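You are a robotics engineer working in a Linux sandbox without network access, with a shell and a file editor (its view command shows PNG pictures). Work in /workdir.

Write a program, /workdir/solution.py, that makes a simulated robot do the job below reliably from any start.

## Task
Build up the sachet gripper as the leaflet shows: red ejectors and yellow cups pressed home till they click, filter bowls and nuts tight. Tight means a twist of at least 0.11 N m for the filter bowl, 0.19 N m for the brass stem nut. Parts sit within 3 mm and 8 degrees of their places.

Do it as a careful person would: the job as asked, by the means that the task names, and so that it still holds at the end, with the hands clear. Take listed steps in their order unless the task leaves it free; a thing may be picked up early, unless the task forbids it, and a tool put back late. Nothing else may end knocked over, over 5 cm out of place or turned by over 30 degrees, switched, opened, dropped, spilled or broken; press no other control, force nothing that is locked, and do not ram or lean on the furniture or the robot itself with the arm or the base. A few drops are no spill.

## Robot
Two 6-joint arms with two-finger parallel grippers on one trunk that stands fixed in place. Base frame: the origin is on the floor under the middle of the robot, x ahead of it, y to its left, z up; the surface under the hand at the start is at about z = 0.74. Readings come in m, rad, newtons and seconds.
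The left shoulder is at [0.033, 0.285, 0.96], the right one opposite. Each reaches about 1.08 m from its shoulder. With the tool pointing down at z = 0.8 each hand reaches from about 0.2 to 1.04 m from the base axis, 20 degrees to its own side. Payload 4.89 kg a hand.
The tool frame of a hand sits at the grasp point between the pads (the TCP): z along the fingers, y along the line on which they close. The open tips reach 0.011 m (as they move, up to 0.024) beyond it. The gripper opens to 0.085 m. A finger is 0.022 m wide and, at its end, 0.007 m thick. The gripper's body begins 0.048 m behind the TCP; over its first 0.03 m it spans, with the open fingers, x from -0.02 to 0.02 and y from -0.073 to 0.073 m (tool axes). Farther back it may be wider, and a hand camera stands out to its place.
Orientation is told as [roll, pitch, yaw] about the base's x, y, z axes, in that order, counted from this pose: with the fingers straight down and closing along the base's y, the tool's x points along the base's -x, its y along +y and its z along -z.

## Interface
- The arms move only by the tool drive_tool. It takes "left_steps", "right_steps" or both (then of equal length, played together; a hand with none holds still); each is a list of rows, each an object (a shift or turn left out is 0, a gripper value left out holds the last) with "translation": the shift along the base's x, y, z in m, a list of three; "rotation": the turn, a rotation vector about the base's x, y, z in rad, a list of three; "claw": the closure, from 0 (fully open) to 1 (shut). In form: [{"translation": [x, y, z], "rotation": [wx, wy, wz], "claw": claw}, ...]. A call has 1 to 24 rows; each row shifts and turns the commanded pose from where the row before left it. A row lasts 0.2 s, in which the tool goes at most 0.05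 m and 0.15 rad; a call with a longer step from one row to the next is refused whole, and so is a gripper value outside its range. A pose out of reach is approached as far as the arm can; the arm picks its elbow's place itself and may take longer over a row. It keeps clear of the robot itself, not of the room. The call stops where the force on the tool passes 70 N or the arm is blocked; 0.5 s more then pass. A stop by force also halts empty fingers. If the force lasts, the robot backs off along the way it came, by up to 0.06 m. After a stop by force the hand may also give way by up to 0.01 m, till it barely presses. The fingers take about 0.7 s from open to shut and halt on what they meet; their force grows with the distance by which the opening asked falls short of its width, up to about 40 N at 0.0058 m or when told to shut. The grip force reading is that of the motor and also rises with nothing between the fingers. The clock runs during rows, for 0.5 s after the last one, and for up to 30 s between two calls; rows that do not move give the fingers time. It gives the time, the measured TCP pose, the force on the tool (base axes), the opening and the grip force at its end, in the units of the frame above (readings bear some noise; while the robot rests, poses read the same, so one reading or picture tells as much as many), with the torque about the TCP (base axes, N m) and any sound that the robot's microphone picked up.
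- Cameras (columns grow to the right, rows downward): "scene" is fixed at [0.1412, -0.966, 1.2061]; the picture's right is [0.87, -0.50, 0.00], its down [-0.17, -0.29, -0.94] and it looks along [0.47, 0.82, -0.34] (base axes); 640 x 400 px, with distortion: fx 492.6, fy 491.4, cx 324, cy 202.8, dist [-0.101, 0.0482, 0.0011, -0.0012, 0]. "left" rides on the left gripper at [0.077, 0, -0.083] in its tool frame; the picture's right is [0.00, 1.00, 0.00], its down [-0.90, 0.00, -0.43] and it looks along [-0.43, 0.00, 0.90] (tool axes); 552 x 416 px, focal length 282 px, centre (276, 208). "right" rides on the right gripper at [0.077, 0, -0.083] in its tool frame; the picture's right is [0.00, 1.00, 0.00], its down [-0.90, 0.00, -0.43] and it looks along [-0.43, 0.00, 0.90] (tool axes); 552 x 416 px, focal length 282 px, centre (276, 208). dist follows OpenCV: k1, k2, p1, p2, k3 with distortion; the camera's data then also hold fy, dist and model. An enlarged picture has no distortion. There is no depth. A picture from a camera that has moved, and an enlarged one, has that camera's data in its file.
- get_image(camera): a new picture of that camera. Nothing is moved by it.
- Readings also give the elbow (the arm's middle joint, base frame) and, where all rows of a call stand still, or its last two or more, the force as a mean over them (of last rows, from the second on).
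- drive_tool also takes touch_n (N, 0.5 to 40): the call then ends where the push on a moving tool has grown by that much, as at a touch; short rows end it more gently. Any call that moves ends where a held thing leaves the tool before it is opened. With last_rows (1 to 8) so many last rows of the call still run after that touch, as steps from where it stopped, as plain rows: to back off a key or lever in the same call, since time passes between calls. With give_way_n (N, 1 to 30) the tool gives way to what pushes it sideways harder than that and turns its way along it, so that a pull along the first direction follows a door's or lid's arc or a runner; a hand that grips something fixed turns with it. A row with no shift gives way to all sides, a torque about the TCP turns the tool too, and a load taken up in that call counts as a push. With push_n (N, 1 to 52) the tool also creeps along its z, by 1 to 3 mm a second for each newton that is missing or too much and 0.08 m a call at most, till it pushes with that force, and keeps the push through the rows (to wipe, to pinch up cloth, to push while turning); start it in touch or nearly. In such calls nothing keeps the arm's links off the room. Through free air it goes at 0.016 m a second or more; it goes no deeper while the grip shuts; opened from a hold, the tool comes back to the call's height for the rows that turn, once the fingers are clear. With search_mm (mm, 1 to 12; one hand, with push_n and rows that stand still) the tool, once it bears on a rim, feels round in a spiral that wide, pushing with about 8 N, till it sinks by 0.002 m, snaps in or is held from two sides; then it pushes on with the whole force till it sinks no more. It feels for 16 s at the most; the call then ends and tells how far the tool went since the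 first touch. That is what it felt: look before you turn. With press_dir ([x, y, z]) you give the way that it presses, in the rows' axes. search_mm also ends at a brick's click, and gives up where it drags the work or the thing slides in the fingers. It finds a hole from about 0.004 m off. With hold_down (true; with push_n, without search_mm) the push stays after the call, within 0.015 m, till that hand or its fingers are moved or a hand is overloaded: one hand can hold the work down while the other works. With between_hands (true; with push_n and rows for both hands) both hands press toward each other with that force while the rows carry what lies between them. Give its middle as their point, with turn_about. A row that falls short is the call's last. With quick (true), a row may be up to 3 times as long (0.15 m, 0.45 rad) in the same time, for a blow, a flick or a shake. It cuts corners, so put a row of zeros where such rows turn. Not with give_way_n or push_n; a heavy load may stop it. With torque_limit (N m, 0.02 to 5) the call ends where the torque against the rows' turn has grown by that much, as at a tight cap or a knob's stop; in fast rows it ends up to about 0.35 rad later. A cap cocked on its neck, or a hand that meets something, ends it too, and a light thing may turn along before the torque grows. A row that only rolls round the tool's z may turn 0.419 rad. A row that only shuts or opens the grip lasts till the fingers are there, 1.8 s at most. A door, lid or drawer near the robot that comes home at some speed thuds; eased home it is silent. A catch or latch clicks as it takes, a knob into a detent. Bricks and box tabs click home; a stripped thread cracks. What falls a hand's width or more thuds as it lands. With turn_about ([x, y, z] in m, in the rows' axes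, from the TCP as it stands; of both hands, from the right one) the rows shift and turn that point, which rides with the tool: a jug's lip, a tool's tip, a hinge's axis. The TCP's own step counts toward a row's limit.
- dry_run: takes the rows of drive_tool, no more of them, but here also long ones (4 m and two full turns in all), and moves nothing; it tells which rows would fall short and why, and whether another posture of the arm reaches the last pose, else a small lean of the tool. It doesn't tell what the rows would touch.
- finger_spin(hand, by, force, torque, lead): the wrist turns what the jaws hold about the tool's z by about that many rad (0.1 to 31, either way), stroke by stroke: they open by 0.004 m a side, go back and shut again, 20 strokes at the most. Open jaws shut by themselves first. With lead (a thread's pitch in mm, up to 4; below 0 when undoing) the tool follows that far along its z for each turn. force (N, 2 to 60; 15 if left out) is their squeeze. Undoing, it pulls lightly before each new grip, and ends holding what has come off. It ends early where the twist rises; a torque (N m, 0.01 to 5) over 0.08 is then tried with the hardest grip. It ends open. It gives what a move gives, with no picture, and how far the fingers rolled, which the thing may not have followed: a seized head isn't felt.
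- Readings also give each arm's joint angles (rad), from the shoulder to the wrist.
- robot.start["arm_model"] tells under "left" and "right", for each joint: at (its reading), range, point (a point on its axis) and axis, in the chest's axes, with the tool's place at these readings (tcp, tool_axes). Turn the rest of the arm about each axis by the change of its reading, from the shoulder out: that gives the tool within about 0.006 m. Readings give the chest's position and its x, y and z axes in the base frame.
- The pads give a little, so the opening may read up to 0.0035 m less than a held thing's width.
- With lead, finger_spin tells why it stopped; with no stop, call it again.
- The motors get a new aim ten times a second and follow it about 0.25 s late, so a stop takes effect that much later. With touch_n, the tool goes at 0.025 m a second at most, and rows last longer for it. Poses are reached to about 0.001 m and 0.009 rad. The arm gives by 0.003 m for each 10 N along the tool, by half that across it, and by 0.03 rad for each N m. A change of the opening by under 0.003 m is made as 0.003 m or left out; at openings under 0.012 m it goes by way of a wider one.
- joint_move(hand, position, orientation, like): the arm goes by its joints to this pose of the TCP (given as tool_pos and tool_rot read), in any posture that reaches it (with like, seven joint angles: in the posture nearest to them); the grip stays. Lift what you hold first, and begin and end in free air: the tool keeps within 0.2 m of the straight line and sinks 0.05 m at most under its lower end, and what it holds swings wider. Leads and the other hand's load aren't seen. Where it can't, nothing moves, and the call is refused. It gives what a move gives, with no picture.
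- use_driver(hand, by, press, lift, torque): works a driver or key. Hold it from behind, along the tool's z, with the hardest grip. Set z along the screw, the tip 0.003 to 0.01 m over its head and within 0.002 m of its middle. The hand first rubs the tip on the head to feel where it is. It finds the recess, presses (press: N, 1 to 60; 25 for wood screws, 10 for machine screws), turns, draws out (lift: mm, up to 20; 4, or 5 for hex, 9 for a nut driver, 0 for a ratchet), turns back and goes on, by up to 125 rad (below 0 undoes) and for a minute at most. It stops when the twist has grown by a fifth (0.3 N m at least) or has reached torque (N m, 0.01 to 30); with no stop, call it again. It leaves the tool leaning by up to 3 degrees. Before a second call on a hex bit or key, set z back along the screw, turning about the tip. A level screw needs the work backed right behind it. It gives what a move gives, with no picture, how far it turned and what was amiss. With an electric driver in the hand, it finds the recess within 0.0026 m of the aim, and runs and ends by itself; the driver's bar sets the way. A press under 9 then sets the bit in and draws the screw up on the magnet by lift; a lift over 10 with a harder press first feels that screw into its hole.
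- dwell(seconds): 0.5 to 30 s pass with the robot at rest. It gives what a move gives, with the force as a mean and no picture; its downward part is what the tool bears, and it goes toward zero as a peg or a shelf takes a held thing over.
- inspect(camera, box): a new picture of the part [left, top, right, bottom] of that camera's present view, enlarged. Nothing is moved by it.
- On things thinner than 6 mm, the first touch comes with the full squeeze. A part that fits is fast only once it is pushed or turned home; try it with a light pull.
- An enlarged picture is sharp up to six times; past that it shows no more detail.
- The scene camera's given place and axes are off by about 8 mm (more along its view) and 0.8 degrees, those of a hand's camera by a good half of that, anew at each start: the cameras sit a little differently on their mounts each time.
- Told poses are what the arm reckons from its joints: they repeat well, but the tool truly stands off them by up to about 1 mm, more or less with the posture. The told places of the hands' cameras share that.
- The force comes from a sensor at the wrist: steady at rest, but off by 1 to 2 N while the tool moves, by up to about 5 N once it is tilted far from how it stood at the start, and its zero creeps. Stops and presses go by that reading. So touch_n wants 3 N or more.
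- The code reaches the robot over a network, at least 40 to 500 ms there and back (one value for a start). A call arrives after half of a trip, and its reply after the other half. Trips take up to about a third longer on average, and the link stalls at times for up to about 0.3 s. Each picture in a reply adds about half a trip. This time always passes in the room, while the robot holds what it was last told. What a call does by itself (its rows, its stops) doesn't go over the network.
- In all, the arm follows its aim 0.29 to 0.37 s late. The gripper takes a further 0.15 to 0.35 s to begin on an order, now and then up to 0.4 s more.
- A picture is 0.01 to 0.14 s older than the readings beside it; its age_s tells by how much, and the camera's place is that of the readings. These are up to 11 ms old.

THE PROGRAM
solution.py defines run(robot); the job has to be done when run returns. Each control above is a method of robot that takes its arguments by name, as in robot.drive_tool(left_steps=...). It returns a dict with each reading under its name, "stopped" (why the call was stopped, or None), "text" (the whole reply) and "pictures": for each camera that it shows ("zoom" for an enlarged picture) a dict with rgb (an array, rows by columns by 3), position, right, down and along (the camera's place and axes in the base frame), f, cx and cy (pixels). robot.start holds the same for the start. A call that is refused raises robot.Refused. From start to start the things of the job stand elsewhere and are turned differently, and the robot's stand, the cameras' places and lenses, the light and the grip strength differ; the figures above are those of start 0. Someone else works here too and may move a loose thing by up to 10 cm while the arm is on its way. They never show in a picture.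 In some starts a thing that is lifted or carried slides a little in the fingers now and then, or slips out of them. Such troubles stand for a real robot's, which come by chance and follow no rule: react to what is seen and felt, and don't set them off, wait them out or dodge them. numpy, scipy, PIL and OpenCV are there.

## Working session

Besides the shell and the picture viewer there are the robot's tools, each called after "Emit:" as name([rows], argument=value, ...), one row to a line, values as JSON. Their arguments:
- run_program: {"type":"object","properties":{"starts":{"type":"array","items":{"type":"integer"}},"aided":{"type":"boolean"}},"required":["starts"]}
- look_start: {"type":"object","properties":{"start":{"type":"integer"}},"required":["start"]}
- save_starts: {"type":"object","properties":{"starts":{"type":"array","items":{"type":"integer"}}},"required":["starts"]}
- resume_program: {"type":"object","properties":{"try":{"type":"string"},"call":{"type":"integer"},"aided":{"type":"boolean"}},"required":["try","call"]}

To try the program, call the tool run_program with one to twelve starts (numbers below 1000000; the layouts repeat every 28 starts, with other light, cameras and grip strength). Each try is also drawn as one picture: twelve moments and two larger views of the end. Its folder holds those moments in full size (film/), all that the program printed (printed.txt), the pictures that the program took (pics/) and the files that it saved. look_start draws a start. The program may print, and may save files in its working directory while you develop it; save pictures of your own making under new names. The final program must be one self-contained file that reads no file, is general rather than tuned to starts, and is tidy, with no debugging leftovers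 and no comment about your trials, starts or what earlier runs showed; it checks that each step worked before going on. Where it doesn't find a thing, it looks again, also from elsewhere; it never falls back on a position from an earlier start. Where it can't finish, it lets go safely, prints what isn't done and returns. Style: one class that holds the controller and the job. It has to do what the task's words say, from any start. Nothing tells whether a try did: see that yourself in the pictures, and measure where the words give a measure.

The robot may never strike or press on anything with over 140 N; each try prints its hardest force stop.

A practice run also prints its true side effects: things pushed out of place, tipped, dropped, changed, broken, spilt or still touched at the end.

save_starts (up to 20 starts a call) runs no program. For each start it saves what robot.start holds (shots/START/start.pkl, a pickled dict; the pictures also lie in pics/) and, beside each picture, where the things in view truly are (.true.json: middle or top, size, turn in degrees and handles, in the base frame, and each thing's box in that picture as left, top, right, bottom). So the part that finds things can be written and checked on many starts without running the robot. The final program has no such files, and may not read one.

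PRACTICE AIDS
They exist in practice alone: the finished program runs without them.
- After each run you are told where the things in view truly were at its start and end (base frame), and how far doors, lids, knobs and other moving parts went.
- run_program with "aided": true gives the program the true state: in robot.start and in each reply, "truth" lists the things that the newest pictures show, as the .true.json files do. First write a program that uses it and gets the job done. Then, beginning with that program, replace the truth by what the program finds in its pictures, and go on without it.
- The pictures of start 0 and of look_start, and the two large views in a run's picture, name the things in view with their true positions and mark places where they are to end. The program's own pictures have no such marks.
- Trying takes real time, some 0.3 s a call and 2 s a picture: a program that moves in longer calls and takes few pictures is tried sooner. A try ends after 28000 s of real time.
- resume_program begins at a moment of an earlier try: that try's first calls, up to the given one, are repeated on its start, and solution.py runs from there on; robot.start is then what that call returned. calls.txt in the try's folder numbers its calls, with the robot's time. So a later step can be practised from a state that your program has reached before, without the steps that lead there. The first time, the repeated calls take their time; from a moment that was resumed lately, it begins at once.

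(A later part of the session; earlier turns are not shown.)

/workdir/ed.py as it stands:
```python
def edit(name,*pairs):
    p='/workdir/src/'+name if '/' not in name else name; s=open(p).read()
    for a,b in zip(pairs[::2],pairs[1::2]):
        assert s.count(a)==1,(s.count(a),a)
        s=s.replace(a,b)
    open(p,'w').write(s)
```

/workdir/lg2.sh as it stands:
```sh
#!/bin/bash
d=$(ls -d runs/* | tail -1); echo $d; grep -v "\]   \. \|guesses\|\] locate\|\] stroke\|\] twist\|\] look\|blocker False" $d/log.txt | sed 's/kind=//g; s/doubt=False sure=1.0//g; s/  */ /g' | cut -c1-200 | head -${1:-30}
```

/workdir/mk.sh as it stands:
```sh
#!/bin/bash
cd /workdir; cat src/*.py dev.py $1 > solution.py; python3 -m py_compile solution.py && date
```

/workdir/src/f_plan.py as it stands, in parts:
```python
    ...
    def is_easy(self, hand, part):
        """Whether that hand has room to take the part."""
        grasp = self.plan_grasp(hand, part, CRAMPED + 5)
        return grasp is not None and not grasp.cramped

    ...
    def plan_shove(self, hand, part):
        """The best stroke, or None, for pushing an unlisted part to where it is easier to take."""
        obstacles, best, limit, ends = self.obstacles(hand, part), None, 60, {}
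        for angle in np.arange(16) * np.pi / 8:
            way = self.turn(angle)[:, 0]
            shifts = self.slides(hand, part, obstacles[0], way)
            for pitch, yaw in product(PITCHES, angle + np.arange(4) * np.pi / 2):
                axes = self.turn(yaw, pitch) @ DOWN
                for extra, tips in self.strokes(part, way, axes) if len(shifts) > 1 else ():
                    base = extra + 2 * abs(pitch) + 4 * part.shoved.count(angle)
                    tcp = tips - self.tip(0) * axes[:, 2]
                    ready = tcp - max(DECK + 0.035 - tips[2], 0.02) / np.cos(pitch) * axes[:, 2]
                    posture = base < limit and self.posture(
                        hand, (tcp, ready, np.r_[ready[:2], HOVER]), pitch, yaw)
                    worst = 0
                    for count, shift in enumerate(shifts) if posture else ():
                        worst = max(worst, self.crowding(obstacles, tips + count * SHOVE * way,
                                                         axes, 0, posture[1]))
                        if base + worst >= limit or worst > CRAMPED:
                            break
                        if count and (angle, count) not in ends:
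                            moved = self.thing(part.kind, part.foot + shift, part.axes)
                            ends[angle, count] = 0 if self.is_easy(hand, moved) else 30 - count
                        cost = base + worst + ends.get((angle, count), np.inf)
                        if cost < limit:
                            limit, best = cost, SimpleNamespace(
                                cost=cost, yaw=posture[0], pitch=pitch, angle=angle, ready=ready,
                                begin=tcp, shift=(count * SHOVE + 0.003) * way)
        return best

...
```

```bash
cd /workdir && cat src/e_stray.py
```

```text
    # ------------------------------------------------------------- fallen parts

    def evidence(self, view, colour):
        """What each pixel says for (above 0) or against an unknown part of that colour.

        Gives two pictures: for a part that is lower than the deck, and for one above it.
        """
        block, *things = self.fixtures(view.hand) + [p for p in self.loose if not p.doubt]
        cover = self.outlines(view, [block], 0.001)
        gain = np.clip(self.paint(view, colour), 0, 1) - 0.4
        for low in (True, False):
            group = [thing for thing in things if (self.middle(thing)[2] < DECK - 0.01) == low]
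            alike = [thing for thing in group if thing.kind in (PEDESTAL, FLANGE) and colour in (
                "blue", "clear") or any(layer.colour == colour for layer in thing.kind.layers)]
            shown = ~cover if low else True
            gain[self.outlines(view, group, 0.001) & shown & (gain < 0)] = 0
            gain[self.outlines(view, alike) & shown] = 0
        plain = ~self.fingers(view, 4) & self.in_work_area(view.hand, self.ground(view))
        gain *= plain * (1 if colour in HUES else 0.5)
        return np.where(cover, 0, gain), gain

    def strays(self, view, kind):
        """Guesses at parts where a kind's colour shows with nothing known to account for it."""
        gain = self.evidence(view, kind.layers[0].colour)[1]
        mask = cv2.morphologyEx(np.uint8(gain > 0.1), cv2.MORPH_OPEN, np.ones((3, 3)))
        _, _, stats, middles = cv2.connectedComponentsWithStats(mask)
        full = 2 * kind.radius * max(2 * kind.length, kind.height, 2 * kind.radius)
        found = []
        for count, pixel in zip(stats[1:, 4], middles[1:]):
            point = self.on_level(view, pixel, DECK + kind.radius)
            if self.block_distance(view.hand, point) > 0.005:
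                point = self.on_level(view, pixel, BENCH + kind.radius)
            share = count * self.pixel_size(view, point) ** 2 / full
            if 0.12 < share < 2.5:
                found.append(self.thing(kind, point - UP * kind.height / 2, doubt=True))
                found[-1].sure = min(share, 1 / share)
        return found

    def look_round(self, hand, part):
        """Close pictures of a part's place from three sides; by the block, from outside."""
        point = self.middle(part)
        local = self.in_block(self.site(hand), point)
        if point[2] < DECK and self.block_distance(hand, point) < 0.035:
            outside = np.abs(local) - [BLOCK.radius, BLOCK.length]
            inward = -np.sign(local) * np.exp(outside / 0.01)
            ways = [(self.site(hand)[2] + np.arctan2(inward[1], inward[0]) + roll, 0.12)
                    for roll in (-1.0, 0.0, 1.0)]
        else:
            ways = [(self.heading(hand, point) + roll, 0.06) for roll in (-2.0, 0.0, 2.0)]
        middle = self.heading(hand, point)
        ways = sorted((middle + self.wrap(yaw - middle), back) for yaw, back in ways)
        views = []
        for yaw, back in ways if self.yaw(hand) < middle else ways[::-1]:
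            spot = np.r_[point[:2], HOVER + 0.03] - back * self.turn(yaw)[:, 0]
            self.travel(hand, self.within_reach(hand, spot), yaw, gap=OPEN)
            views.append(self.close_up(hand, self.prism(0.055 + part.kind.length, -0.02, 0.03)
                                       + point))
        return views

    def agreement(self, views, gains, kind, centre, axes, grow=0.0):
        """The evidence within a part's layers, and how much of it there is either way.

        centre is that of the first layer.
        """
        main, last = kind.layers[0], kind.layers[-1]
        foot = centre - axes[:, 2] * (main.low + main.high) / 2
        solids = [self.prism(radius + grow, low - grow * (low == 0),
                             high + grow * (high == kind.height), kind.length) @ axes.T + foot
                  for _, radius, low, high in kind.layers]
        sums = np.zeros(2)
        for view, layers in zip(views, gains):
            outlines = [self.project(view, solid) for solid in solids]
            frame = view.rgb.shape[1::-1]
            x, y = corner = np.clip(np.min(outlines, (0, 1)), 0, frame).astype(int)
            right, bottom = np.clip(np.max(outlines, (0, 1)) + 2, corner, frame).astype(int)
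            labels = np.zeros((bottom - y + 1, right - x + 1), np.uint8)
            nearer = (self.camera(view)[0] - centre) @ axes[:, 2] * (last.low - main.low) > 0
            for number in range(len(solids))[::1 if nearer and last.colour != "clear" else -1]:
                hull = cv2.convexHull(np.int32(np.clip(outlines[number] - corner, -2e3, 2e3) * 16))
                cv2.fillConvexPoly(labels, hull, number + 1, shift=4)
            for number, gain in enumerate(layers, 1):
                values = gain[int(centre[2] > DECK)][y:bottom, x:right][labels[:-1, :-1] == number]
                sums += values.sum(), np.abs(values).sum()
        return sums

    def likeliest_spot(self, views, gains, part):
        """The point near a part's place at which its main colour shows in all pictures."""
        kind, point = part.kind, self.middle(part)
        size = max(kind.radius, kind.length / 3)
        span = np.arange(-1, 1, size / (0.15 + 1.5 * kind.length)) * (0.05 + kind.length / 2)
        points = np.array(list(product(point[0] + span, point[1] + span,
                                       np.arange(BENCH + 0.004, DECK + 0.1, 0.004))))
        votes = 0
        for view, layers in zip(views, gains):
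            blur = 0.6 * size / self.pixel_size(view, point)
            low, high = (self.sample(cv2.GaussianBlur(np.maximum(gain, 0), (0, 0), blur),
                                     self.project(view, points)) for gain in layers[0])
            votes += np.sqrt(np.nan_to_num(np.where(points[:, 2] > DECK, high, low)))
        return points[np.argmax(votes)]

    def settle(self, views, gains, kind, pose, freedom, step, rounds=150):
        """Improves a pose by the numbered freedoms: shifts, then turns, on the base's axes."""
        def changed(parameters):
            change = np.zeros(6)
            change[list(freedom)] = step * parameters
            turn = cv2.Rodrigues(change[3:] / max(kind.length, 0.015))[0]
            return pose[0] + change[:3], turn @ pose[1]

        simplex = np.eye(len(freedom) + 1, len(freedom), -1)
        best = minimize(lambda p: -self.agreement(views, gains, kind, *changed(p))[0], simplex[0],
                        method="Nelder-Mead",
                        options={"initial_simplex": simplex, "maxfev": rounds, "xatol": 0.02})
        return -best.fun, changed(best.x)

    def shows_collar(self, views, centre):
        """Whether a nut's upper face has the step of its collar."""
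        radii, angles = np.meshgrid(np.arange(0.0072, 0.0108, 0.0003), np.arange(48) * np.pi / 24)
        spokes = np.dstack([radii * np.cos(angles), radii * np.sin(angles), 0 * radii + 0.006])
        steps = []
        for view in views:
            pixels = self.project(view, spokes + centre)
            brass = self.sample(cv2.blur(self.paint(view, "brass"), (5, 5)), pixels) > 0.3
            shades = self.sample(np.log(view.rgb.mean(-1) + 5), pixels)
            steps += list(np.ptp(shades[brass.all(1)], 1))
        return len(steps) > 10 and np.median(steps) > 0.11

    def resting_poses(self, kind, centre, axes):
        """Poses near that one with the part square, on a known level or not, and their freedoms."""
        lift = (kind.layers[0].low + kind.layers[0].high) / 2
        levels = [BENCH, DECK] + [DECK + PLATE.seat + PLATE.height] * ((PLATE, 0) in self.done)
        rises = {0: lift}
        if kind is PLATE:
            levels = [BENCH, BENCH + PLATE_REST]
        else:
            rises.update({np.pi / 2: kind.radius, -np.pi / 2: kind.radius,
                          np.pi: kind.height - lift})
        for pitch, rise in rises.items():
            square = self.turn(np.arctan2(*axes[1::-1, 0 if kind is PLATE else 2]), pitch)
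            level = min(levels, key=lambda level: abs(level + rise - centre[2]))
            yield (np.r_[centre[:2], level + rise], square), (0, 1, 5)
            yield (centre, square), (0, 1, 2, 5)

    def locate(self, views, part):
        """The foot and axes that agree best with several pictures; None if no such part shows.

        A pose with fewer freedoms is preferred where it does nearly as well.
        """
        kind, main = part.kind, part.kind.layers[0]
        gains = [[self.evidence(view, layer.colour) for layer in kind.layers] for view in views]
        size = max(kind.radius, kind.length / 3)
        if kind is PLATE:
            seeds = [self.turn(yaw) for yaw in np.arange(8) * np.pi / 8]
        else:
            seeds = [self.turn(0, 0), self.turn(0, np.pi)] + [
                self.turn(yaw, np.pi / 2) for yaw in np.arange(8) * np.pi / 4]
        spot = self.likeliest_spot(views, gains, part)
        fits = [self.settle(views, gains, kind, (spot, axes), range(6), size / 2)
                for axes in seeds]
        for keep, step in ((4, 0.3), (3, -0.15), (2, 0.08)):
            fits = [self.settle(views, gains, kind, pose, range(6), step * size, 250)
                    for _, pose in sorted(fits, key=lambda fit: -fit[0])[:keep]]
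        total, free = max(fits, key=lambda fit: fit[0])
        leeway = 0.015 if kind is PLATE else 0.07 if kind in (BOWL, NUT, CUP) else 0.03
        fits = [(total * (1 - leeway), free)]
        for pose, freedom in self.resting_poses(kind, *free):
            total, pose = self.settle(views, gains, kind, pose, freedom, 0.002)
            fits.append((total * (1 - leeway / 2 * (2 in freedom)), pose))
        centre, axes = max(fits, key=lambda fit: fit[0])[1]
        if kind is NUT and abs(axes[2, 2]) > 0.7:
            sense = -1 if self.shows_collar(views, centre) else 1
            centre, axes = max(fits, key=lambda fit: fit[0] * (sense * fit[1][1][2, 2] > 0.7))[1]
        inside = self.agreement(views, gains, kind, centre, axes)
        around = self.agreement(views, gains, kind, centre, axes, 0.003 + kind.length / 20) - inside
        seen = inside[0] * self.pixel_size(views[1], centre) ** 2 / (np.pi * kind.radius ** 2)
        filled, spilt = (total / max(weight, 1) for total, weight in (inside, around))
        self.trace("locate", kind.name, seen, filled, spilt)
        if len(kind.layers) == 1 and axes[2, 2] < 0:    # both ends are alike
            axes = axes * [1, -1, -1]
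        foot = centre - axes[:, 2] * (main.low + main.high) / 2
        if (seen < 0.25 or filled < 0.4 or filled - spilt < 1.2
                or self.is_glare(views[0].hand, self.thing(kind, foot, axes))):
            return None
        return foot, axes

    def is_glare(self, hand, part):
        """Glare on the deck looks like a filter element that is partly sunk into the block."""
        points = self.body(part)
        return part.kind is FILTER and np.any((self.block_distance(hand, points) == 0)
                                              & (np.abs(points[:, 2] - DECK + 0.011) < 0.008))

    def examine(self, part):
        """Settles whether a part in doubt is there, and how it lies."""
        point = self.middle(part)
        hand = self.nearer_hand(point)
        self.forget(part)
        for _ in range(2):
            pose = self.locate(self.look_round(hand, part), part)
            if pose is None:
                return False
            part.foot, part.axes = pose
            if np.linalg.norm(self.middle(part) - point) < 0.03:
                break
        part.doubt, part.examined, part.sure = False, True, 1.0
        self.loose.append(part)
        self.trace("examined", part, part.axes[:, 2])
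        return True
```

```bash
cd /workdir && cp -r src src_v6_shove && python3 - <<'E'
from ed import edit
edit('src/f_plan.py',
'''ends[angle, count] = 0 if self.is_easy(hand, moved) else 30 - count''',
'''ends[angle, count] = 0 if self.is_easy(hand, moved) else np.inf''')
E
cat ed.py; time python3 t29.py
```

```text
def edit(name,*pairs):
    p='/workdir/src/'+name if '/' not in name else name; s=open(p).read()
    for a,b in zip(pairs[::2],pairs[1::2]):
        assert s.count(a)==1,(s.count(a),a)
        s=s.replace(a,b)
    open(p,'w').write(s)
27 stem nut rel [-0.048 -0.078] axis [0.05   0.9988 0.    ]
    left cost 36.2 yaw -0.05 pitch -0.58 w 0.014 gap 0.032 (np.float64(-0.00149346511206069), array([ 0.01, -0.  , -0.  ])) 1.2s
    right cost 36.2 yaw -0.05 pitch -0.58 w 0.014 gap 0.032 (np.float64(-0.0014934651120606934), array([ 0.01, -0.  , -0.  ])) 1.6s
    shove None 3.2s
   without the cup cost 15.1 yaw -0.05 pitch -0.58 w 0.014 gap 0.032 (np.float64(0.00261089039772012), array([ 0.014 , -0.    , -0.0026]))
168 spacer sleeve rel [-0.0191  0.0091] axis [0.8384 0.545  0.    ]
    left cost 35.6 yaw 0.58 pitch 0.2 w 0.02 gap 0.038 (np.float64(-0.002463661613232103), array([ 0.0082, -0.    ,  0.008 ])) 0.7s
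    right cost 34.4 yaw 0.58 pitch 0.2 w 0.02 gap 0.038 (np.float64(-0.001716327322383927), array([ 0.0082, -0.    ,  0.008 ])) 1.0s
    shove cost 6.1 right yaw -0.00 pitch 0.2 tips [-0.005  -0.0264  0.0002] shift [ 0.     0.018 -0.   ] 3.9s
170 stem nut rel [ 0.0487 -0.0963] axis [0.2745 0.9616 0.    ]
    left None 1.1s
    right cost 36.6 yaw 2.86 pitch -0.4 w 0.014 gap 0.032 (np.float64(-0.001113491982096513), array([ 0.016, -0.   , -0.001])) 2.0s
    shove cost 11.7 right yaw 0.00 pitch 0.4 tips [ 0.015   0.0179 -0.0007] shift [-0.    -0.018 -0.   ] 8.4s
171 stem nut rel [-0.0035 -0.0569] axis [0. 0. 1.]
    left cost 28.8 yaw -0.52 pitch 0.0 w 0.026 gap 0.044 (np.float64(-0.003566651596835904), array([0.    , 0.    , 0.0025])) 2.2s
    right cost 28.7 yaw -0.52 pitch 0.0 w 0.026 gap 0.044 (np.float64(-0.0035031032301142545), array([0.    , 0.    , 0.0025])) 2.3s
    shove cost 6.6 right yaw 2.75 pitch 0.2 tips [ 0.0294 -0.0013  0.0042] shift [-0.0166  0.0069 -0.    ] 21.2s
172 stem nut rel [-0.0191 -0.064 ] axis [ 0.8962 -0.4437  0.    ]
    left cost 39.1 yaw -0.46 pitch 0.0 w 0.026 gap 0.035 (np.float64(-0.003915661421357675), array([-0.0093, -0.    ,  0.001 ])) 1.1s
    right cost 42.6 yaw -0.46 pitch 0.2 w 0.026 gap 0.031 (np.float64(-0.0037282996377246483), array([-0.0092,  0.    ,  0.0008])) 1.2s
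    shove cost 12.3 right yaw 0.00 pitch 0.0 tips [ 0.01   -0.0247  0.008 ] shift [ 0.     0.033 -0.   ] 5.9s
179 ejector rel [0.0607 0.0172] axis [0.333  0.9429 0.    ]
    left None 0.5s
    right None 0.9s
    shove None 6.2s
real	1m6.232s
user	1m11.014s
sys	0m0.752s
```

```bash
cd /workdir && ./mk.sh x_case.py
```

```text
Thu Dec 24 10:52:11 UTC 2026
```

Emit:
resume_program(try="018_start168", call=656, aided=true)

```text
start 168: the program ran to its end; ended at 1671 s after 109 calls; force stops 0; side effects: none; picture: runs/029_start168/film.png
truly, at the start (base frame, m): filter element middle [0.716, 0.156, 0.758], turned -35.0 degrees; spacer sleeve middle [0.477, 0.112, 0.751], turned -51.0 degrees; filter element middle [0.723, 0.043, 0.758], turned 69.0 degrees; spacer sleeve middle [0.529, 0.108, 0.751], turned -44.0 degrees; filter element middle [0.746, 0.083, 0.758], turned 13.0 degrees; spacer sleeve middle [0.812, -0.148, 0.751], turned -143.0 degrees; backing plate middle [0.58, -0.355, 0.756], turned -100.0 degrees; ejector cartridge middle [0.691, 0.222, 0.758], turned 68.0 degrees; filter bowl middle [0.765, -0.031, 0.765], turned -16.0 degrees; brass stem nut middle [0.728, -0.272, 0.747], turned 123.0 degrees; bellows cup middle [0.685, -0.551, 0.755], turned 22.0 degrees; ejector cartridge middle [0.529, -0.208, 0.758], turned -106.0 degrees; filter bowl middle [0.465, -0.112, 0.765], turned 67.0 degrees; brass stem nut middle [0.475, -0.202, 0.747], turned 19.0 degrees; bellows cup middle [0.846, -0.501, 0.755], turned 0.0 degrees; ejector cartridge middle [0.574, 0.056, 0.758], turned -159.0 degrees
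truly, at the end (base frame, m): filter element middle [0.67, -0.15, 0.813], turned -35.0 degrees; spacer sleeve middle [0.586, -0.15, 0.806], turned 93.0 degrees; filter element middle [0.67, -0.236, 0.813], turned -169.0 degrees; spacer sleeve middle [0.586, -0.065, 0.806], turned -35.0 degrees; filter element middle [0.67, -0.065, 0.813], turned 18.0 degrees; spacer sleeve middle [0.586, -0.235, 0.806], turned -143.0 degrees; backing plate middle [0.58, -0.355, 0.756], turned -100.0 degrees; ejector cartridge middle [0.628, -0.065, 0.797], turned 33.0 degrees; filter bowl middle [0.67, -0.065, 0.82], turned -26.0 degrees; brass stem nut middle [0.728, -0.272, 0.747], turned 123.0 degrees; bellows cup middle [0.685, -0.551, 0.755], turned 22.0 degrees; ejector cartridge middle [0.628, -0.235, 0.797], turned -121.0 degrees; filter bowl middle [0.67, -0.15, 0.82], turned 62.0 degrees; brass stem nut middle [0.475, -0.202, 0.747], turned 19.0 degrees; bellows cup middle [0.846, -0.501, 0.755], turned 0.0 degrees; ejector cartridge middle [0.628, -0.15, 0.797], turned 71.0 degrees
missing [] rounds 9
done 12
```

```bash
cd /workdir && ./lg2.sh 40
```

```text
runs/029_start168
[8 1432s] examined {spacer sleeve foot=[ 0.5998 -0.1476 0.805 ] } [0.8415 0.5402 0. ]
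[8 1432s] blocker True None
[10 1439s] grasp right {spacer sleeve foot=[ 0.5998 -0.1476 0.805 ] } {cost=34.0242 yaw=0.5707 pitch=0.2 lean=0.2 gap=0.038}
[22 1463s] examined {spacer sleeve foot=[ 0.5997 -0.1476 0.805 ] } [0.8335 0.5525 0. ]
[22 1463s] blocker True None
[22 1463s] shove right {spacer sleeve foot=[ 0.5997 -0.1476 0.805 ] } {cost=5.992 yaw=0.0 pitch=0.2} [ 0. 0.018 -0. ]
[35 1499s] examined {spacer sleeve foot=[ 0.6004 -0.1391 0.805 ] } [0.8409 0.5412 0. ]
[37 1503s] grasp right {spacer sleeve foot=[ 0.6004 -0.1391 0.805 ] } {cost=13.715 yaw=2.1427 pitch=0.4 lean=0.0 gap=0.031}
[43 1520s] rest {spacer sleeve foot=[ 0.46 -0.119 0.75 ] doubt=False sure=0.0} 3.1416 0.0
[44 1524s] dropped 
[54 1541s] examined {spacer sleeve foot=[ 0.5526 -0.243 0.75 ] } [ 0.7526 -0.6584 0. ]
[56 1549s] grasp right {spacer sleeve foot=[ 0.5526 -0.243 0.75 ] } {cost=16.1195 yaw=0.852 pitch=-0.4 lean=0.0 gap=0.031}
[63 1567s] rest {spacer sleeve foot=[ 0.4762 -0.3882 0.75 ] doubt=False sure=0.0} 0.7854 0.0
[75 1594s] examined {spacer sleeve foot=[ 0.4934 -0.4033 0.75 ] } [-0.689 0.7247 0. ]
[77 1599s] grasp right {spacer sleeve foot=[ 0.4934 -0.4033 0.75 ] } {cost=4.5354 yaw=-0.8106 pitch=-0.58 lean=0.99 gap=0.038}
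[84 1615s] rest {spacer sleeve foot=[ 0.436 -0.372 0.74 ] doubt=False sure=0.0} -0.7854 0.99
[94 1638s] grasp right {spacer sleeve foot=[ 0.4362 -0.3717 0.74 ] } {cost=0.0003 yaw=-0.6981 pitch=0.0 lean=None gap=0.038}
[104 1664s] enter spacer sleeve 0.0001
[107 1666s] fitted v27 {spacer sleeve foot=[ 0.5864 -0.1499 0.795 ] quality=0.8713 shown=1 cover=0.7757 spill=0.0} [0.0006 0.0003 0. ]
[109 1671s] real 464
```

Emit:
resume_program(try="018_start170", call=557, aided=true)

```text
start 170: the program ran to its end; ended at 1662 s after 152 calls; force stops 0; side effects: none; picture: runs/030_start170/film.png
truly, at the start (base frame, m): filter element middle [0.746, 0.298, 0.758], turned -102.0 degrees; spacer sleeve middle [0.747, 0.186, 0.751], turned -94.0 degrees; filter element middle [0.514, 0.245, 0.758], turned 146.0 degrees; spacer sleeve middle [0.481, 0.031, 0.751], turned -91.0 degrees; filter element middle [0.748, 0.337, 0.758], turned 55.0 degrees; spacer sleeve middle [0.492, -0.181, 0.751], turned -68.0 degrees; backing plate middle [0.626, -0.272, 0.756], turned -73.0 degrees; ejector cartridge middle [0.381, 0.202, 0.758], turned 111.0 degrees; filter bowl middle [0.721, 0.071, 0.765], turned -3.0 degrees; brass stem nut middle [0.774, -0.093, 0.747], turned -17.0 degrees; bellows cup middle [0.783, -0.217, 0.755], turned 91.0 degrees; ejector cartridge middle [0.63, 0.405, 0.758], turned -59.0 degrees; filter bowl middle [0.806, 0.081, 0.765], turned 21.0 degrees; brass stem nut middle [0.715, -0.25, 0.747], turned -109.0 degrees; bellows cup middle [0.393, -0.162, 0.755], turned -170.0 degrees; ejector cartridge middle [0.444, -0.04, 0.758], turned 7.0 degrees
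truly, at the end (base frame, m): filter element middle [0.67, -0.135, 0.813], turned -96.0 degrees; spacer sleeve middle [0.587, 0.035, 0.806], turned -114.0 degrees; filter element middle [0.67, -0.05, 0.813], turned 141.0 degrees; spacer sleeve middle [0.586, -0.05, 0.806], turned -92.0 degrees; filter element middle [0.67, 0.035, 0.813], turned 50.0 degrees; spacer sleeve middle [0.586, -0.135, 0.806], turned -88.0 degrees; backing plate middle [0.586, -0.051, 0.821], turned -90.0 degrees; ejector cartridge middle [0.628, -0.05, 0.797], turned 106.0 degrees; filter bowl middle [0.67, 0.035, 0.82], turned -3.0 degrees; brass stem nut middle [0.586, 0.035, 0.832], turned -36.0 degrees; bellows cup middle [0.783, -0.217, 0.755], turned 91.0 degrees; ejector cartridge middle [0.628, 0.035, 0.797], turned -59.0 degrees; filter bowl middle [0.67, -0.05, 0.82], turned 26.0 degrees; brass stem nut middle [0.586, -0.05, 0.832], turned 56.0 degrees; bellows cup middle [0.393, -0.162, 0.755], turned -170.0 degrees; ejector cartridge middle [0.628, -0.135, 0.797], turned -15.0 degrees
missing [] rounds 5
done 16
```

```bash
cd /workdir && ./lg2.sh 50
```

```text
runs/030_start170
[30 1317s] examined {stem nut foot=[ 0.6748 -0.1526 0.753 ] } [0.3 0.9539 0. ]
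[32 1325s] grasp right {stem nut foot=[ 0.6429 -0.4867 0.74 ] } {cost=0.0002 yaw=2.4435 pitch=0.0 lean=None gap=0.044}
[42 1348s] enter stem nut 0.0001
[70 1437s] fitted v14 {stem nut foot=[ 0.5858 -0.1354 0.825 ] quality=0.5917 shown=1 cover=0.687 spill=0.0} [-0.0006 -0.0004 0. ]
[70 1437s] blocker True None
[72 1444s] grasp right {stem nut foot=[ 0.6748 -0.1526 0.753 ] } {cost=37.1311 yaw=2.8369 pitch=-0.4 lean=0.0 gap=0.032}
[79 1464s] rest {stem nut foot=[ 0.7027 -0.2216 0.753 ] doubt=False sure=0.0} -0.3927 0.0
[92 1497s] examined {stem nut foot=[ 0.7039 -0.2225 0.753 ] } [-0.4052 -0.9142 0. ]
[94 1501s] grasp right {stem nut foot=[ 0.7039 -0.2225 0.753 ] } {cost=5.1052 yaw=1.1535 pitch=-0.58 lean=0.99 gap=0.044}
[101 1518s] rest {stem nut foot=[ 0.6761 -0.276 0.7401] doubt=False sure=0.0} -0.3927 0.99
[111 1543s] grasp right {stem nut foot=[ 0.6765 -0.277 0.74 ] } {cost=0.0003 yaw=-0.3491 pitch=0.0 lean=None gap=0.044}
[121 1565s] enter stem nut 0.0001
[150 1657s] fitted v24 {stem nut foot=[ 0.5862 -0.0501 0.825 ] quality=0.5667 shown=1 cover=0.6835 spill=0.0} [-0.0001 -0.0001 0. ]
[152 1662s] real 910
```

Emit:
resume_program(try="018_start172", call=853, aided=true)

```text
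start 172: the program ran to its end; ended at 2554 s after 272 calls; force stops 0; side effects: vg cup0 on the floor; picture: runs/031_start172/film.png
truly, at the start (base frame, m): filter element middle [0.788, -0.135, 0.758], turned -97.0 degrees; spacer sleeve middle [0.744, 0.139, 0.751], turned 1.0 degrees; filter element middle [0.46, -0.022, 0.758], turned -67.0 degrees; spacer sleeve middle [0.442, 0.203, 0.751], turned 1.0 degrees; filter element middle [0.377, -0.013, 0.758], turned -57.0 degrees; spacer sleeve middle [0.552, 0.322, 0.751], turned 89.0 degrees; backing plate middle [0.556, -0.35, 0.756], turned -90.0 degrees; ejector cartridge middle [0.525, -0.009, 0.758], turned 67.0 degrees; filter bowl middle [0.711, -0.026, 0.765], turned -60.0 degrees; brass stem nut middle [0.492, -0.354, 0.747], turned -104.0 degrees; bellows cup middle [0.452, -0.149, 0.755], turned 86.0 degrees; ejector cartridge middle [0.539, -0.13, 0.758], turned 37.0 degrees; filter bowl middle [0.479, -0.074, 0.765], turned 81.0 degrees; brass stem nut middle [0.664, -0.29, 0.747], turned -27.0 degrees; bellows cup middle [0.737, -0.361, 0.755], turned -56.0 degrees; ejector cartridge middle [0.696, 0.361, 0.758], turned -126.0 degrees
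truly, at the end (base frame, m): filter element middle [0.67, -0.185, 0.813], turned 168.0 degrees; spacer sleeve middle [0.586, -0.1, 0.806], turned 22.0 degrees; filter element middle [0.67, -0.016, 0.813], turned -73.0 degrees; spacer sleeve middle [0.585, -0.185, 0.806], turned 9.0 degrees; filter element middle [0.67, -0.1, 0.813], turned -57.0 degrees; spacer sleeve middle [0.586, -0.015, 0.806], turned 68.0 degrees; backing plate middle [0.586, -0.1, 0.821], turned -90.0 degrees; ejector cartridge middle [0.628, -0.1, 0.797], turned 69.0 degrees; filter bowl middle [0.67, -0.1, 0.82], turned -101.0 degrees; brass stem nut middle [0.586, -0.185, 0.832], turned -124.0 degrees; ejector cartridge middle [0.628, -0.185, 0.797], turned -151.0 degrees; filter bowl middle [0.67, -0.185, 0.82], turned 81.0 degrees; brass stem nut middle [0.61, -0.149, 0.807], turned 65.0 degrees; bellows cup middle [0.737, -0.361, 0.755], turned -56.0 degrees; ejector cartridge middle [0.628, -0.015, 0.797], turned 74.0 degrees; filter bowl middle [0.67, -0.015, 0.82], turned 173.0 degrees
missing [0] rounds 29
done 15
```

```bash
cd /workdir && ./lg2.sh 50
```

```text
runs/031_start172
[10 1862s] examined {stem nut foot=[ 0.6018 -0.0275 0.825 ] } [0. 0. 1.]
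[14 1877s] grasp left {stem nut foot=[ 0.6018 -0.0275 0.825 ] } {cost=1.1476 yaw=-0.5236 pitch=0.0 lean=None gap=0.044}
[23 1894s] enter stem nut 0.0
[52 1984s] fitted v6 {stem nut foot=[ 0.5852 -0.0155 0.825 ] quality=0.5917 shown=1 cover=0.6868 spill=0.0} [-0.0003 -0.0003 0. ]
[52 1984s] blocker True None
[54 1989s] grasp left {stem nut foot=[ 0.603 -0.1611 0.808 ] } {cost=41.0899 yaw=-0.4702 pitch=0.0 lean=0.0 gap=0.031}
[67 2016s] examined {stem nut foot=[ 0.6031 -0.1613 0.808 ] } [ 0.9 -0.4359 0. ]
[67 2016s] blocker True None
[67 2016s] shove right {stem nut foot=[ 0.6031 -0.1613 0.808 ] } {cost=12.3 yaw=0.0 pitch=0.0} [ 0. 0.018 -0. ]
[80 2053s] examined {stem nut foot=[ 0.6024 -0.1551 0.808 ] } [ 0.8977 -0.4406 0. ]
[80 2053s] blocker True None
[82 2060s] grasp right {stem nut foot=[ 0.6024 -0.1551 0.808 ] } {cost=36.51 yaw=2.6853 pitch=-0.58 lean=0.99 gap=0.031}
[96 2084s] examined {stem nut foot=[ 0.6029 -0.1551 0.808 ] } [ 0.8896 -0.4567 0. ]
[96 2084s] blocker True None
[96 2084s] shove right {stem nut foot=[ 0.6029 -0.1551 0.808 ] } {cost=16.3 yaw=-0.0 pitch=0.0} [ 0. 0.033 -0. ]
[109 2123s] examined {stem nut foot=[ 0.6031 -0.1506 0.808 ] } [ 0.9037 -0.4281 0. ]
[109 2123s] blocker True None
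[111 2131s] grasp right {stem nut foot=[ 0.6031 -0.1506 0.808 ] } {cost=34.6887 yaw=2.6992 pitch=-0.58 lean=0.99 gap=0.035}
[125 2155s] examined {stem nut foot=[ 0.6031 -0.1503 0.808 ] } [ 0.8982 -0.4396 0. ]
[125 2155s] blocker True None
[125 2155s] shove right {stem nut foot=[ 0.6031 -0.1503 0.808 ] } {cost=20.3 yaw=-0.0 pitch=0.0} [ 0. 0.033 -0. ]
[138 2192s] examined {stem nut foot=[ 0.6032 -0.1456 0.808 ] } [ 0.8805 -0.474 0. ]
[138 2192s] blocker True None
[140 2199s] grasp right {stem nut foot=[ 0.6032 -0.1456 0.808 ] } {cost=32.6079 yaw=2.6477 pitch=-0.58 lean=0.99 gap=0.035}
[154 2224s] examined {stem nut foot=[ 0.6032 -0.1459 0.808 ] } [ 0.9026 -0.4305 0. ]
[154 2224s] blocker True None
[154 2224s] shove right {stem nut foot=[ 0.6032 -0.1459 0.808 ] } None None
[156 2241s] grasp right {stem nut foot=[ 0.6032 -0.1459 0.808 ] } {cost=36.5004 yaw=-0.445 pitch=0.2 lean=0.2 gap=0.035}
[168 2263s] examined {stem nut foot=[ 0.6033 -0.1459 0.808 ] } [ 0.8992 -0.4376 0. ]
[168 2263s] blocker True None
[168 2263s] shove right {stem nut foot=[ 0.6033 -0.1459 0.808 ] } None None
[170 2276s] grasp right {stem nut foot=[ 0.6033 -0.1459 0.808 ] } {cost=37.6492 yaw=2.6887 pitch=0.0 lean=0.0 gap=0.044}
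[182 2297s] examined {stem nut foot=[ 0.6036 -0.1456 0.808 ] } [ 0.8905 -0.455 0. ]
[182 2297s] blocker True None
[182 2297s] shove right {stem nut foot=[ 0.6036 -0.1456 0.808 ] } None None
[185 2320s] grasp right {stem nut foot=[ 0.6036 -0.1456 0.808 ] } {cost=38.0483 yaw=2.6693 pitch=-0.58 lean=0.99 gap=0.044}
[199 2345s] examined {stem nut foot=[ 0.6033 -0.1457 0.808 ] } [ 0.8812 -0.4728 0. ]
[199 2345s] blocker True None
[199 2345s] shove right {stem nut foot=[ 0.6033 -0.1457 0.808 ] } None None
[202 2365s] grasp left {stem nut foot=[ 0.6033 -0.1457 0.808 ] } {cost=41.3946 yaw=-0.4924 pitch=0.2 lean=0.2 gap=0.044}
[215 2393s] examined {stem nut foot=[ 0.6034 -0.146 0.808 ] } [ 0.8888 -0.4583 0. ]
[215 2393s] blocker True None
[215 2393s] shove right {stem nut foot=[ 0.6034 -0.146 0.808 ] } None None
[217 2407s] grasp right {stem nut foot=[ 0.6034 -0.146 0.808 ] } {cost=42.9169 yaw=2.6655 pitch=-0.58 lean=0.99 gap=0.044}
[231 2432s] examined {stem nut foot=[ 0.6033 -0.1457 0.808 ] } [ 0.8903 -0.4553 0. ]
[231 2432s] blocker True None
[231 2432s] shove right {stem nut foot=[ 0.6033 -0.1457 0.808 ] } None None
[234 2452s] grasp right {stem nut foot=[ 0.6033 -0.1457 0.808 ] } {cost=43.0852 yaw=2.6688 pitch=0.0 lean=0.0 gap=0.035}
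[246 2472s] examined {stem nut foot=[ 0.6033 -0.1458 0.808 ] } [ 0.885 -0.4657 0. ]
[246 2472s] blocker True None
```

```bash
cd /workdir; uptime; nproc; ls -ld --time-style=full-iso runs/02[0-9]* runs/03* | awk '{print $7,$9}' | cut -c1-8,19-; tail -3 runs/031_start172/log.txt | cut -c1-200; ps aux --sort=-%cpu | head -5
```

```text
 13:44:07 up 16:57,  0 users,  load average: 0.02, 0.13, 0.09
2
07:18:33 runs/020_start14
07:18:14 runs/020_start15
07:20:20 runs/020_start16
07:19:45 runs/020_start17
07:21:08 runs/020_start18
07:17:49 runs/020_start19
07:18:41 runs/020_start20
07:57:55 runs/021_start21
07:50:28 runs/021_start22
07:52:44 runs/021_start23
07:53:15 runs/021_start24
07:50:22 runs/021_start25
07:55:45 runs/021_start26
07:53:08 runs/021_start27
08:29:01 runs/022_start27
08:48:47 runs/023_start27
09:11:30 runs/025_start27
09:45:05 runs/026_start27
10:02:22 runs/027_start179
10:49:34 runs/028_start171
11:34:12 runs/029_start168
12:32:34 runs/030_start170
13:43:43 runs/031_start172
[271 2548s]   . r n=24  p=[0.4178, -0.5645, 1.0413] r=[0.004, 0.0, -0.536] F=[-1.6, -0.1, -0.1] Mz=-0.01 g=0.0444/0.0 
[272 2553s]   . r n=2  p=[0.4007, -0.5989, 1.0489] r=[0.005, 0.0, -0.808] F=[-1.3, 0.1, -0.1] Mz=0.01 g=0.0444/0.0 
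[272 2554s] real 1095
USER       PID %CPU %MEM    VSZ   RSS TTY      STAT START   TIME COMMAND
root         1  0.4  0.3  67080 14892 ?        S<Ll Dec23   4:10 /process_api --firecracker-init --addr 0.0.0.0:2024 --max-ws-buffer-size 32768 --block-local-connections --log-vsock-port 5002 --control-vsock-port 5001 --listen-vsock-port 2024 --tcp-readiness-only --auth-required
root      8057  0.2  0.0      0     0 ?        I    08:29   0:37 [kdamond.0]
root        15  0.0  0.0      0     0 ?        I    Dec23   0:06 [rcu_preempt]
```

```bash
cd /workdir && ls runs/018_start172 runs/031_start172; grep -n "bellows\|cup" runs/018_start172/log.txt | cut -c1-160 | head; grep -n "thud" runs/018_start172/log.txt runs/031_start172/log.txt | cut -c1-260 | head -20
```

```text
runs/018_start172:
calls.txt
film
film.png
log.txt
pics
printed.txt
solution.py
views.pkl

runs/031_start172:
calls.txt
film
film.png
log.txt
pics
printed.txt
solution.py
views.pkl
43:[59 74s] loose filter bo [ 0.48  -0.074] 1.00; filter bo [0.529 0.209] 1.00; filter bo [ 0.711 -0.026] 0.99; ejector [ 0.525 -0.009] 1.00; ejector [ 0.54 -0.
1038:[1016 2220s] grasp right {kind=cup foot=[ 0.6557 -0.3568  0.74  ] doubt=False sure=1.0} {cost=0.0008 yaw=-0.8727 pitch=0.0 lean=None gap=0.046}
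1041:[1019 2228s] look v234 {kind=cup foot=[ 0.6558 -0.357   0.74  ] quality=1.0 shown=1 cover=0.9998 spill=0.0} [ 0.0001 -0.0002  0.    ]
1050:[1027 2242s] enter cup -0.0056
1055:[1031 2247s] fitted v235 {kind=cup foot=[ 0.5863 -0.1857  0.841 ] quality=0.975 shown=1 cover=0.8005 spill=0.0109} [ 0.     -0.0007  0.    ]
1058:[1034 2250s] grasp right {kind=cup foot=[ 0.7368 -0.3611  0.74  ] doubt=False sure=1.0} {cost=0.0013 yaw=-0.6981 pitch=0.0 lean=None gap=0.046}
1061:[1037 2258s] look v237 {kind=cup foot=[ 0.737  -0.3618  0.74  ] quality=1.0 shown=1 cover=0.9333 spill=0.0} [ 0.0001 -0.0007  0.    ]
1070:[1045 2272s] enter cup 0.0002
1074:[1048 2278s] enter cup -0.0078
1079:[1052 2283s] fitted v238 {kind=cup foot=[ 0.5867 -0.1004  0.841 ] quality=0.9833 shown=1 cover=0.7526 spill=0.001} [ 0.0003 -0.0004  0.    ]
runs/018_start172/log.txt:76:[88 136s]   . l n=6  p=[0.6954, 0.3602, 0.9306] r=[0.0, 0.005, -0.171] F=[0.4, 0.1, -0.1] Mz=0.0 g=0.0283/0.0 heard: thud
runs/018_start172/log.txt:561:[549 1199s]   . r n=7  p=[0.5867, -0.1001, 0.9156] r=[-0.005, -0.005, 2.615] F=[-1.3, -0.5, 0.8] Mz=0.0 g=0.0315/0.0 heard: thud
runs/018_start172/log.txt:671:[656 1421s]   . r n=5  p=[0.5817, -0.1427, 0.9081] r=[0.002, 0.005, -1.574] F=[-1.2, -0.3, 0.3] Mz=0.01 g=0.0455/0.0 heard: thud, thud, thud
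```

```bash
cd /workdir && sed -n 40,48p runs/018_start172/log.txt | cut -c1-900; grep -n "thud" runs/018_start172/log.txt | wc -l;  grep -n "heard" runs/018_start172/log.txt runs/031_start172/log.txt | sed 's/p=.*heard/heard/' | cut -c1-150 | head -40; tail -5 runs/018_start172/log.txt | cut -c1-200; cat runs/018_start172/printed.txt | head
```

```text
[57 71s]   . l n=3  p=[0.6501, -0.0498, 0.9144] r=[-0.011, -0.003, -0.604] F=[-0.3, 0.1, 0.0] Mz=0.0 g=0.0851/0.1 
[58 73s]   . l n=1  p=[0.6502, -0.0498, 0.9146] r=[-0.009, -0.002, -0.498] F=[0.1, -0.1, 0.4] Mz=0.01 g=0.0851/0.0 
[59 74s] mount left [-0.0026  0.004   0.0016 -0.0024  0.0042 -0.0059 -0.0004  0.6272 -0.1004 -0.0043] 0.5404 41
[59 74s] loose filter bo [ 0.48  -0.074] 1.00; filter bo [0.529 0.209] 1.00; filter bo [ 0.711 -0.026] 0.99; ejector [ 0.525 -0.009] 1.00; ejector [ 0.54 -0.13] 1.00; ejector [0.695 0.361] 1.00; spacer sl [0.552 0.323] 1.00; spacer sl [0.745 0.139] 1.00; stem nut [ 0.735 -0.111] 1.00; filter el [ 0.789 -0.136] 0.83; backing p [ 0.557 -0.349] 0.78; cup [ 0.453 -0.149] 0.96; cup [ 0.656 -0.356] 1.00; cup [ 0.737 -0.361] 1.00; stem nut [ 0.493 -0.354] 1.00; stem nut [ 0.666 -0.29 ] 0.92; filter el [ 0.855 -0.231] 0.53; spacer sl [0.442 0.203] 0.93; filter el [ 0.461 -0.022] 0.63; filter el [ 0.277 -0.295] 0.54; filter el [ 0.855 -0.177] 0.56
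[59 74s] leaflet [ 0.8544 -0.305   0.8634  0.145 ]
[60 74s]   . l n=3  p=[0.5248, -0.0088, 0.9254] r=[0.005, -0.004, -0.349] F=[0.0, 0.3, 0.4] Mz=0.01 g=0.0851/0.1 
[61 84s] grasp left {kind=ejector foot=[ 0.5243 -0.0093  0.74  ] doubt=False sure=1.0} {cost=0.0 yaw=-0.3491 pitch=0.0 lean=None gap=0.034}
[62 84s]   . l n=1  p=[0.5242, -0.0095, 0.915] r=[0.0, 0.007, -0.351] F=[0.1, -0.4, -0.2] Mz=0.01 g=0.0343/0.2 
[63 86s]   . l n=3 {'touch_n': 8} p=[0.5244, -0.0097, 0.812] r=[0.0, 0.0, -0.351] F=[-0.1, 0.3, 0.4] Mz=0.02 g=0.0343/0.0 
3
runs/018_start172/log.txt:63:[76 115s]   . l n=8 {'push_n': 32} heard: snap
runs/018_start172/log.txt:76:[88 136s]   . l n=6  heard: thud
runs/018_start172/log.txt:162:[172 321s]   . r n=8 {'push_n': 27} heard: snap
runs/018_start172/log.txt:238:[248 494s]   . l n=8 {'push_n': 27} heard: snap
runs/018_start172/log.txt:561:[549 1199s]   . r n=7  heard: thud
runs/018_start172/log.txt:671:[656 1421s]   . r n=5  heard: thud, thud, thud
runs/018_start172/log.txt:1051:[1028 2242s]   . r n=8 {'push_n': 27} heard: snap
runs/018_start172/log.txt:1075:[1049 2278s]   . r n=8 {'push_n': 27} heard: snap
[1299 2837s]   . r n=6  p=[0.7289, -0.4505, 0.9993] r=[-0.006, 0.0, -1.574] F=[-1.0, 0.7, 0.4] Mz=0.0 g=0.0851/0.1 
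[1300 2840s] guesses 343
[1300 2840s] FAIL no further cup was found cup: [ 0.586 -0.1    0.856]/0 [ 0.586 -0.185  0.856]/0
[1301 2840s]   . r n=8  p=[0.4001, -0.5998, 1.0496] r=[0.005, -0.002, -0.796] F=[-0.7, 1.0, 0.4] Mz=0.02 g=0.0851/0.0 
[1301 2844s] real 3313
FAIL stem nut rounds
FAIL cup no further cup was found
done 19
```

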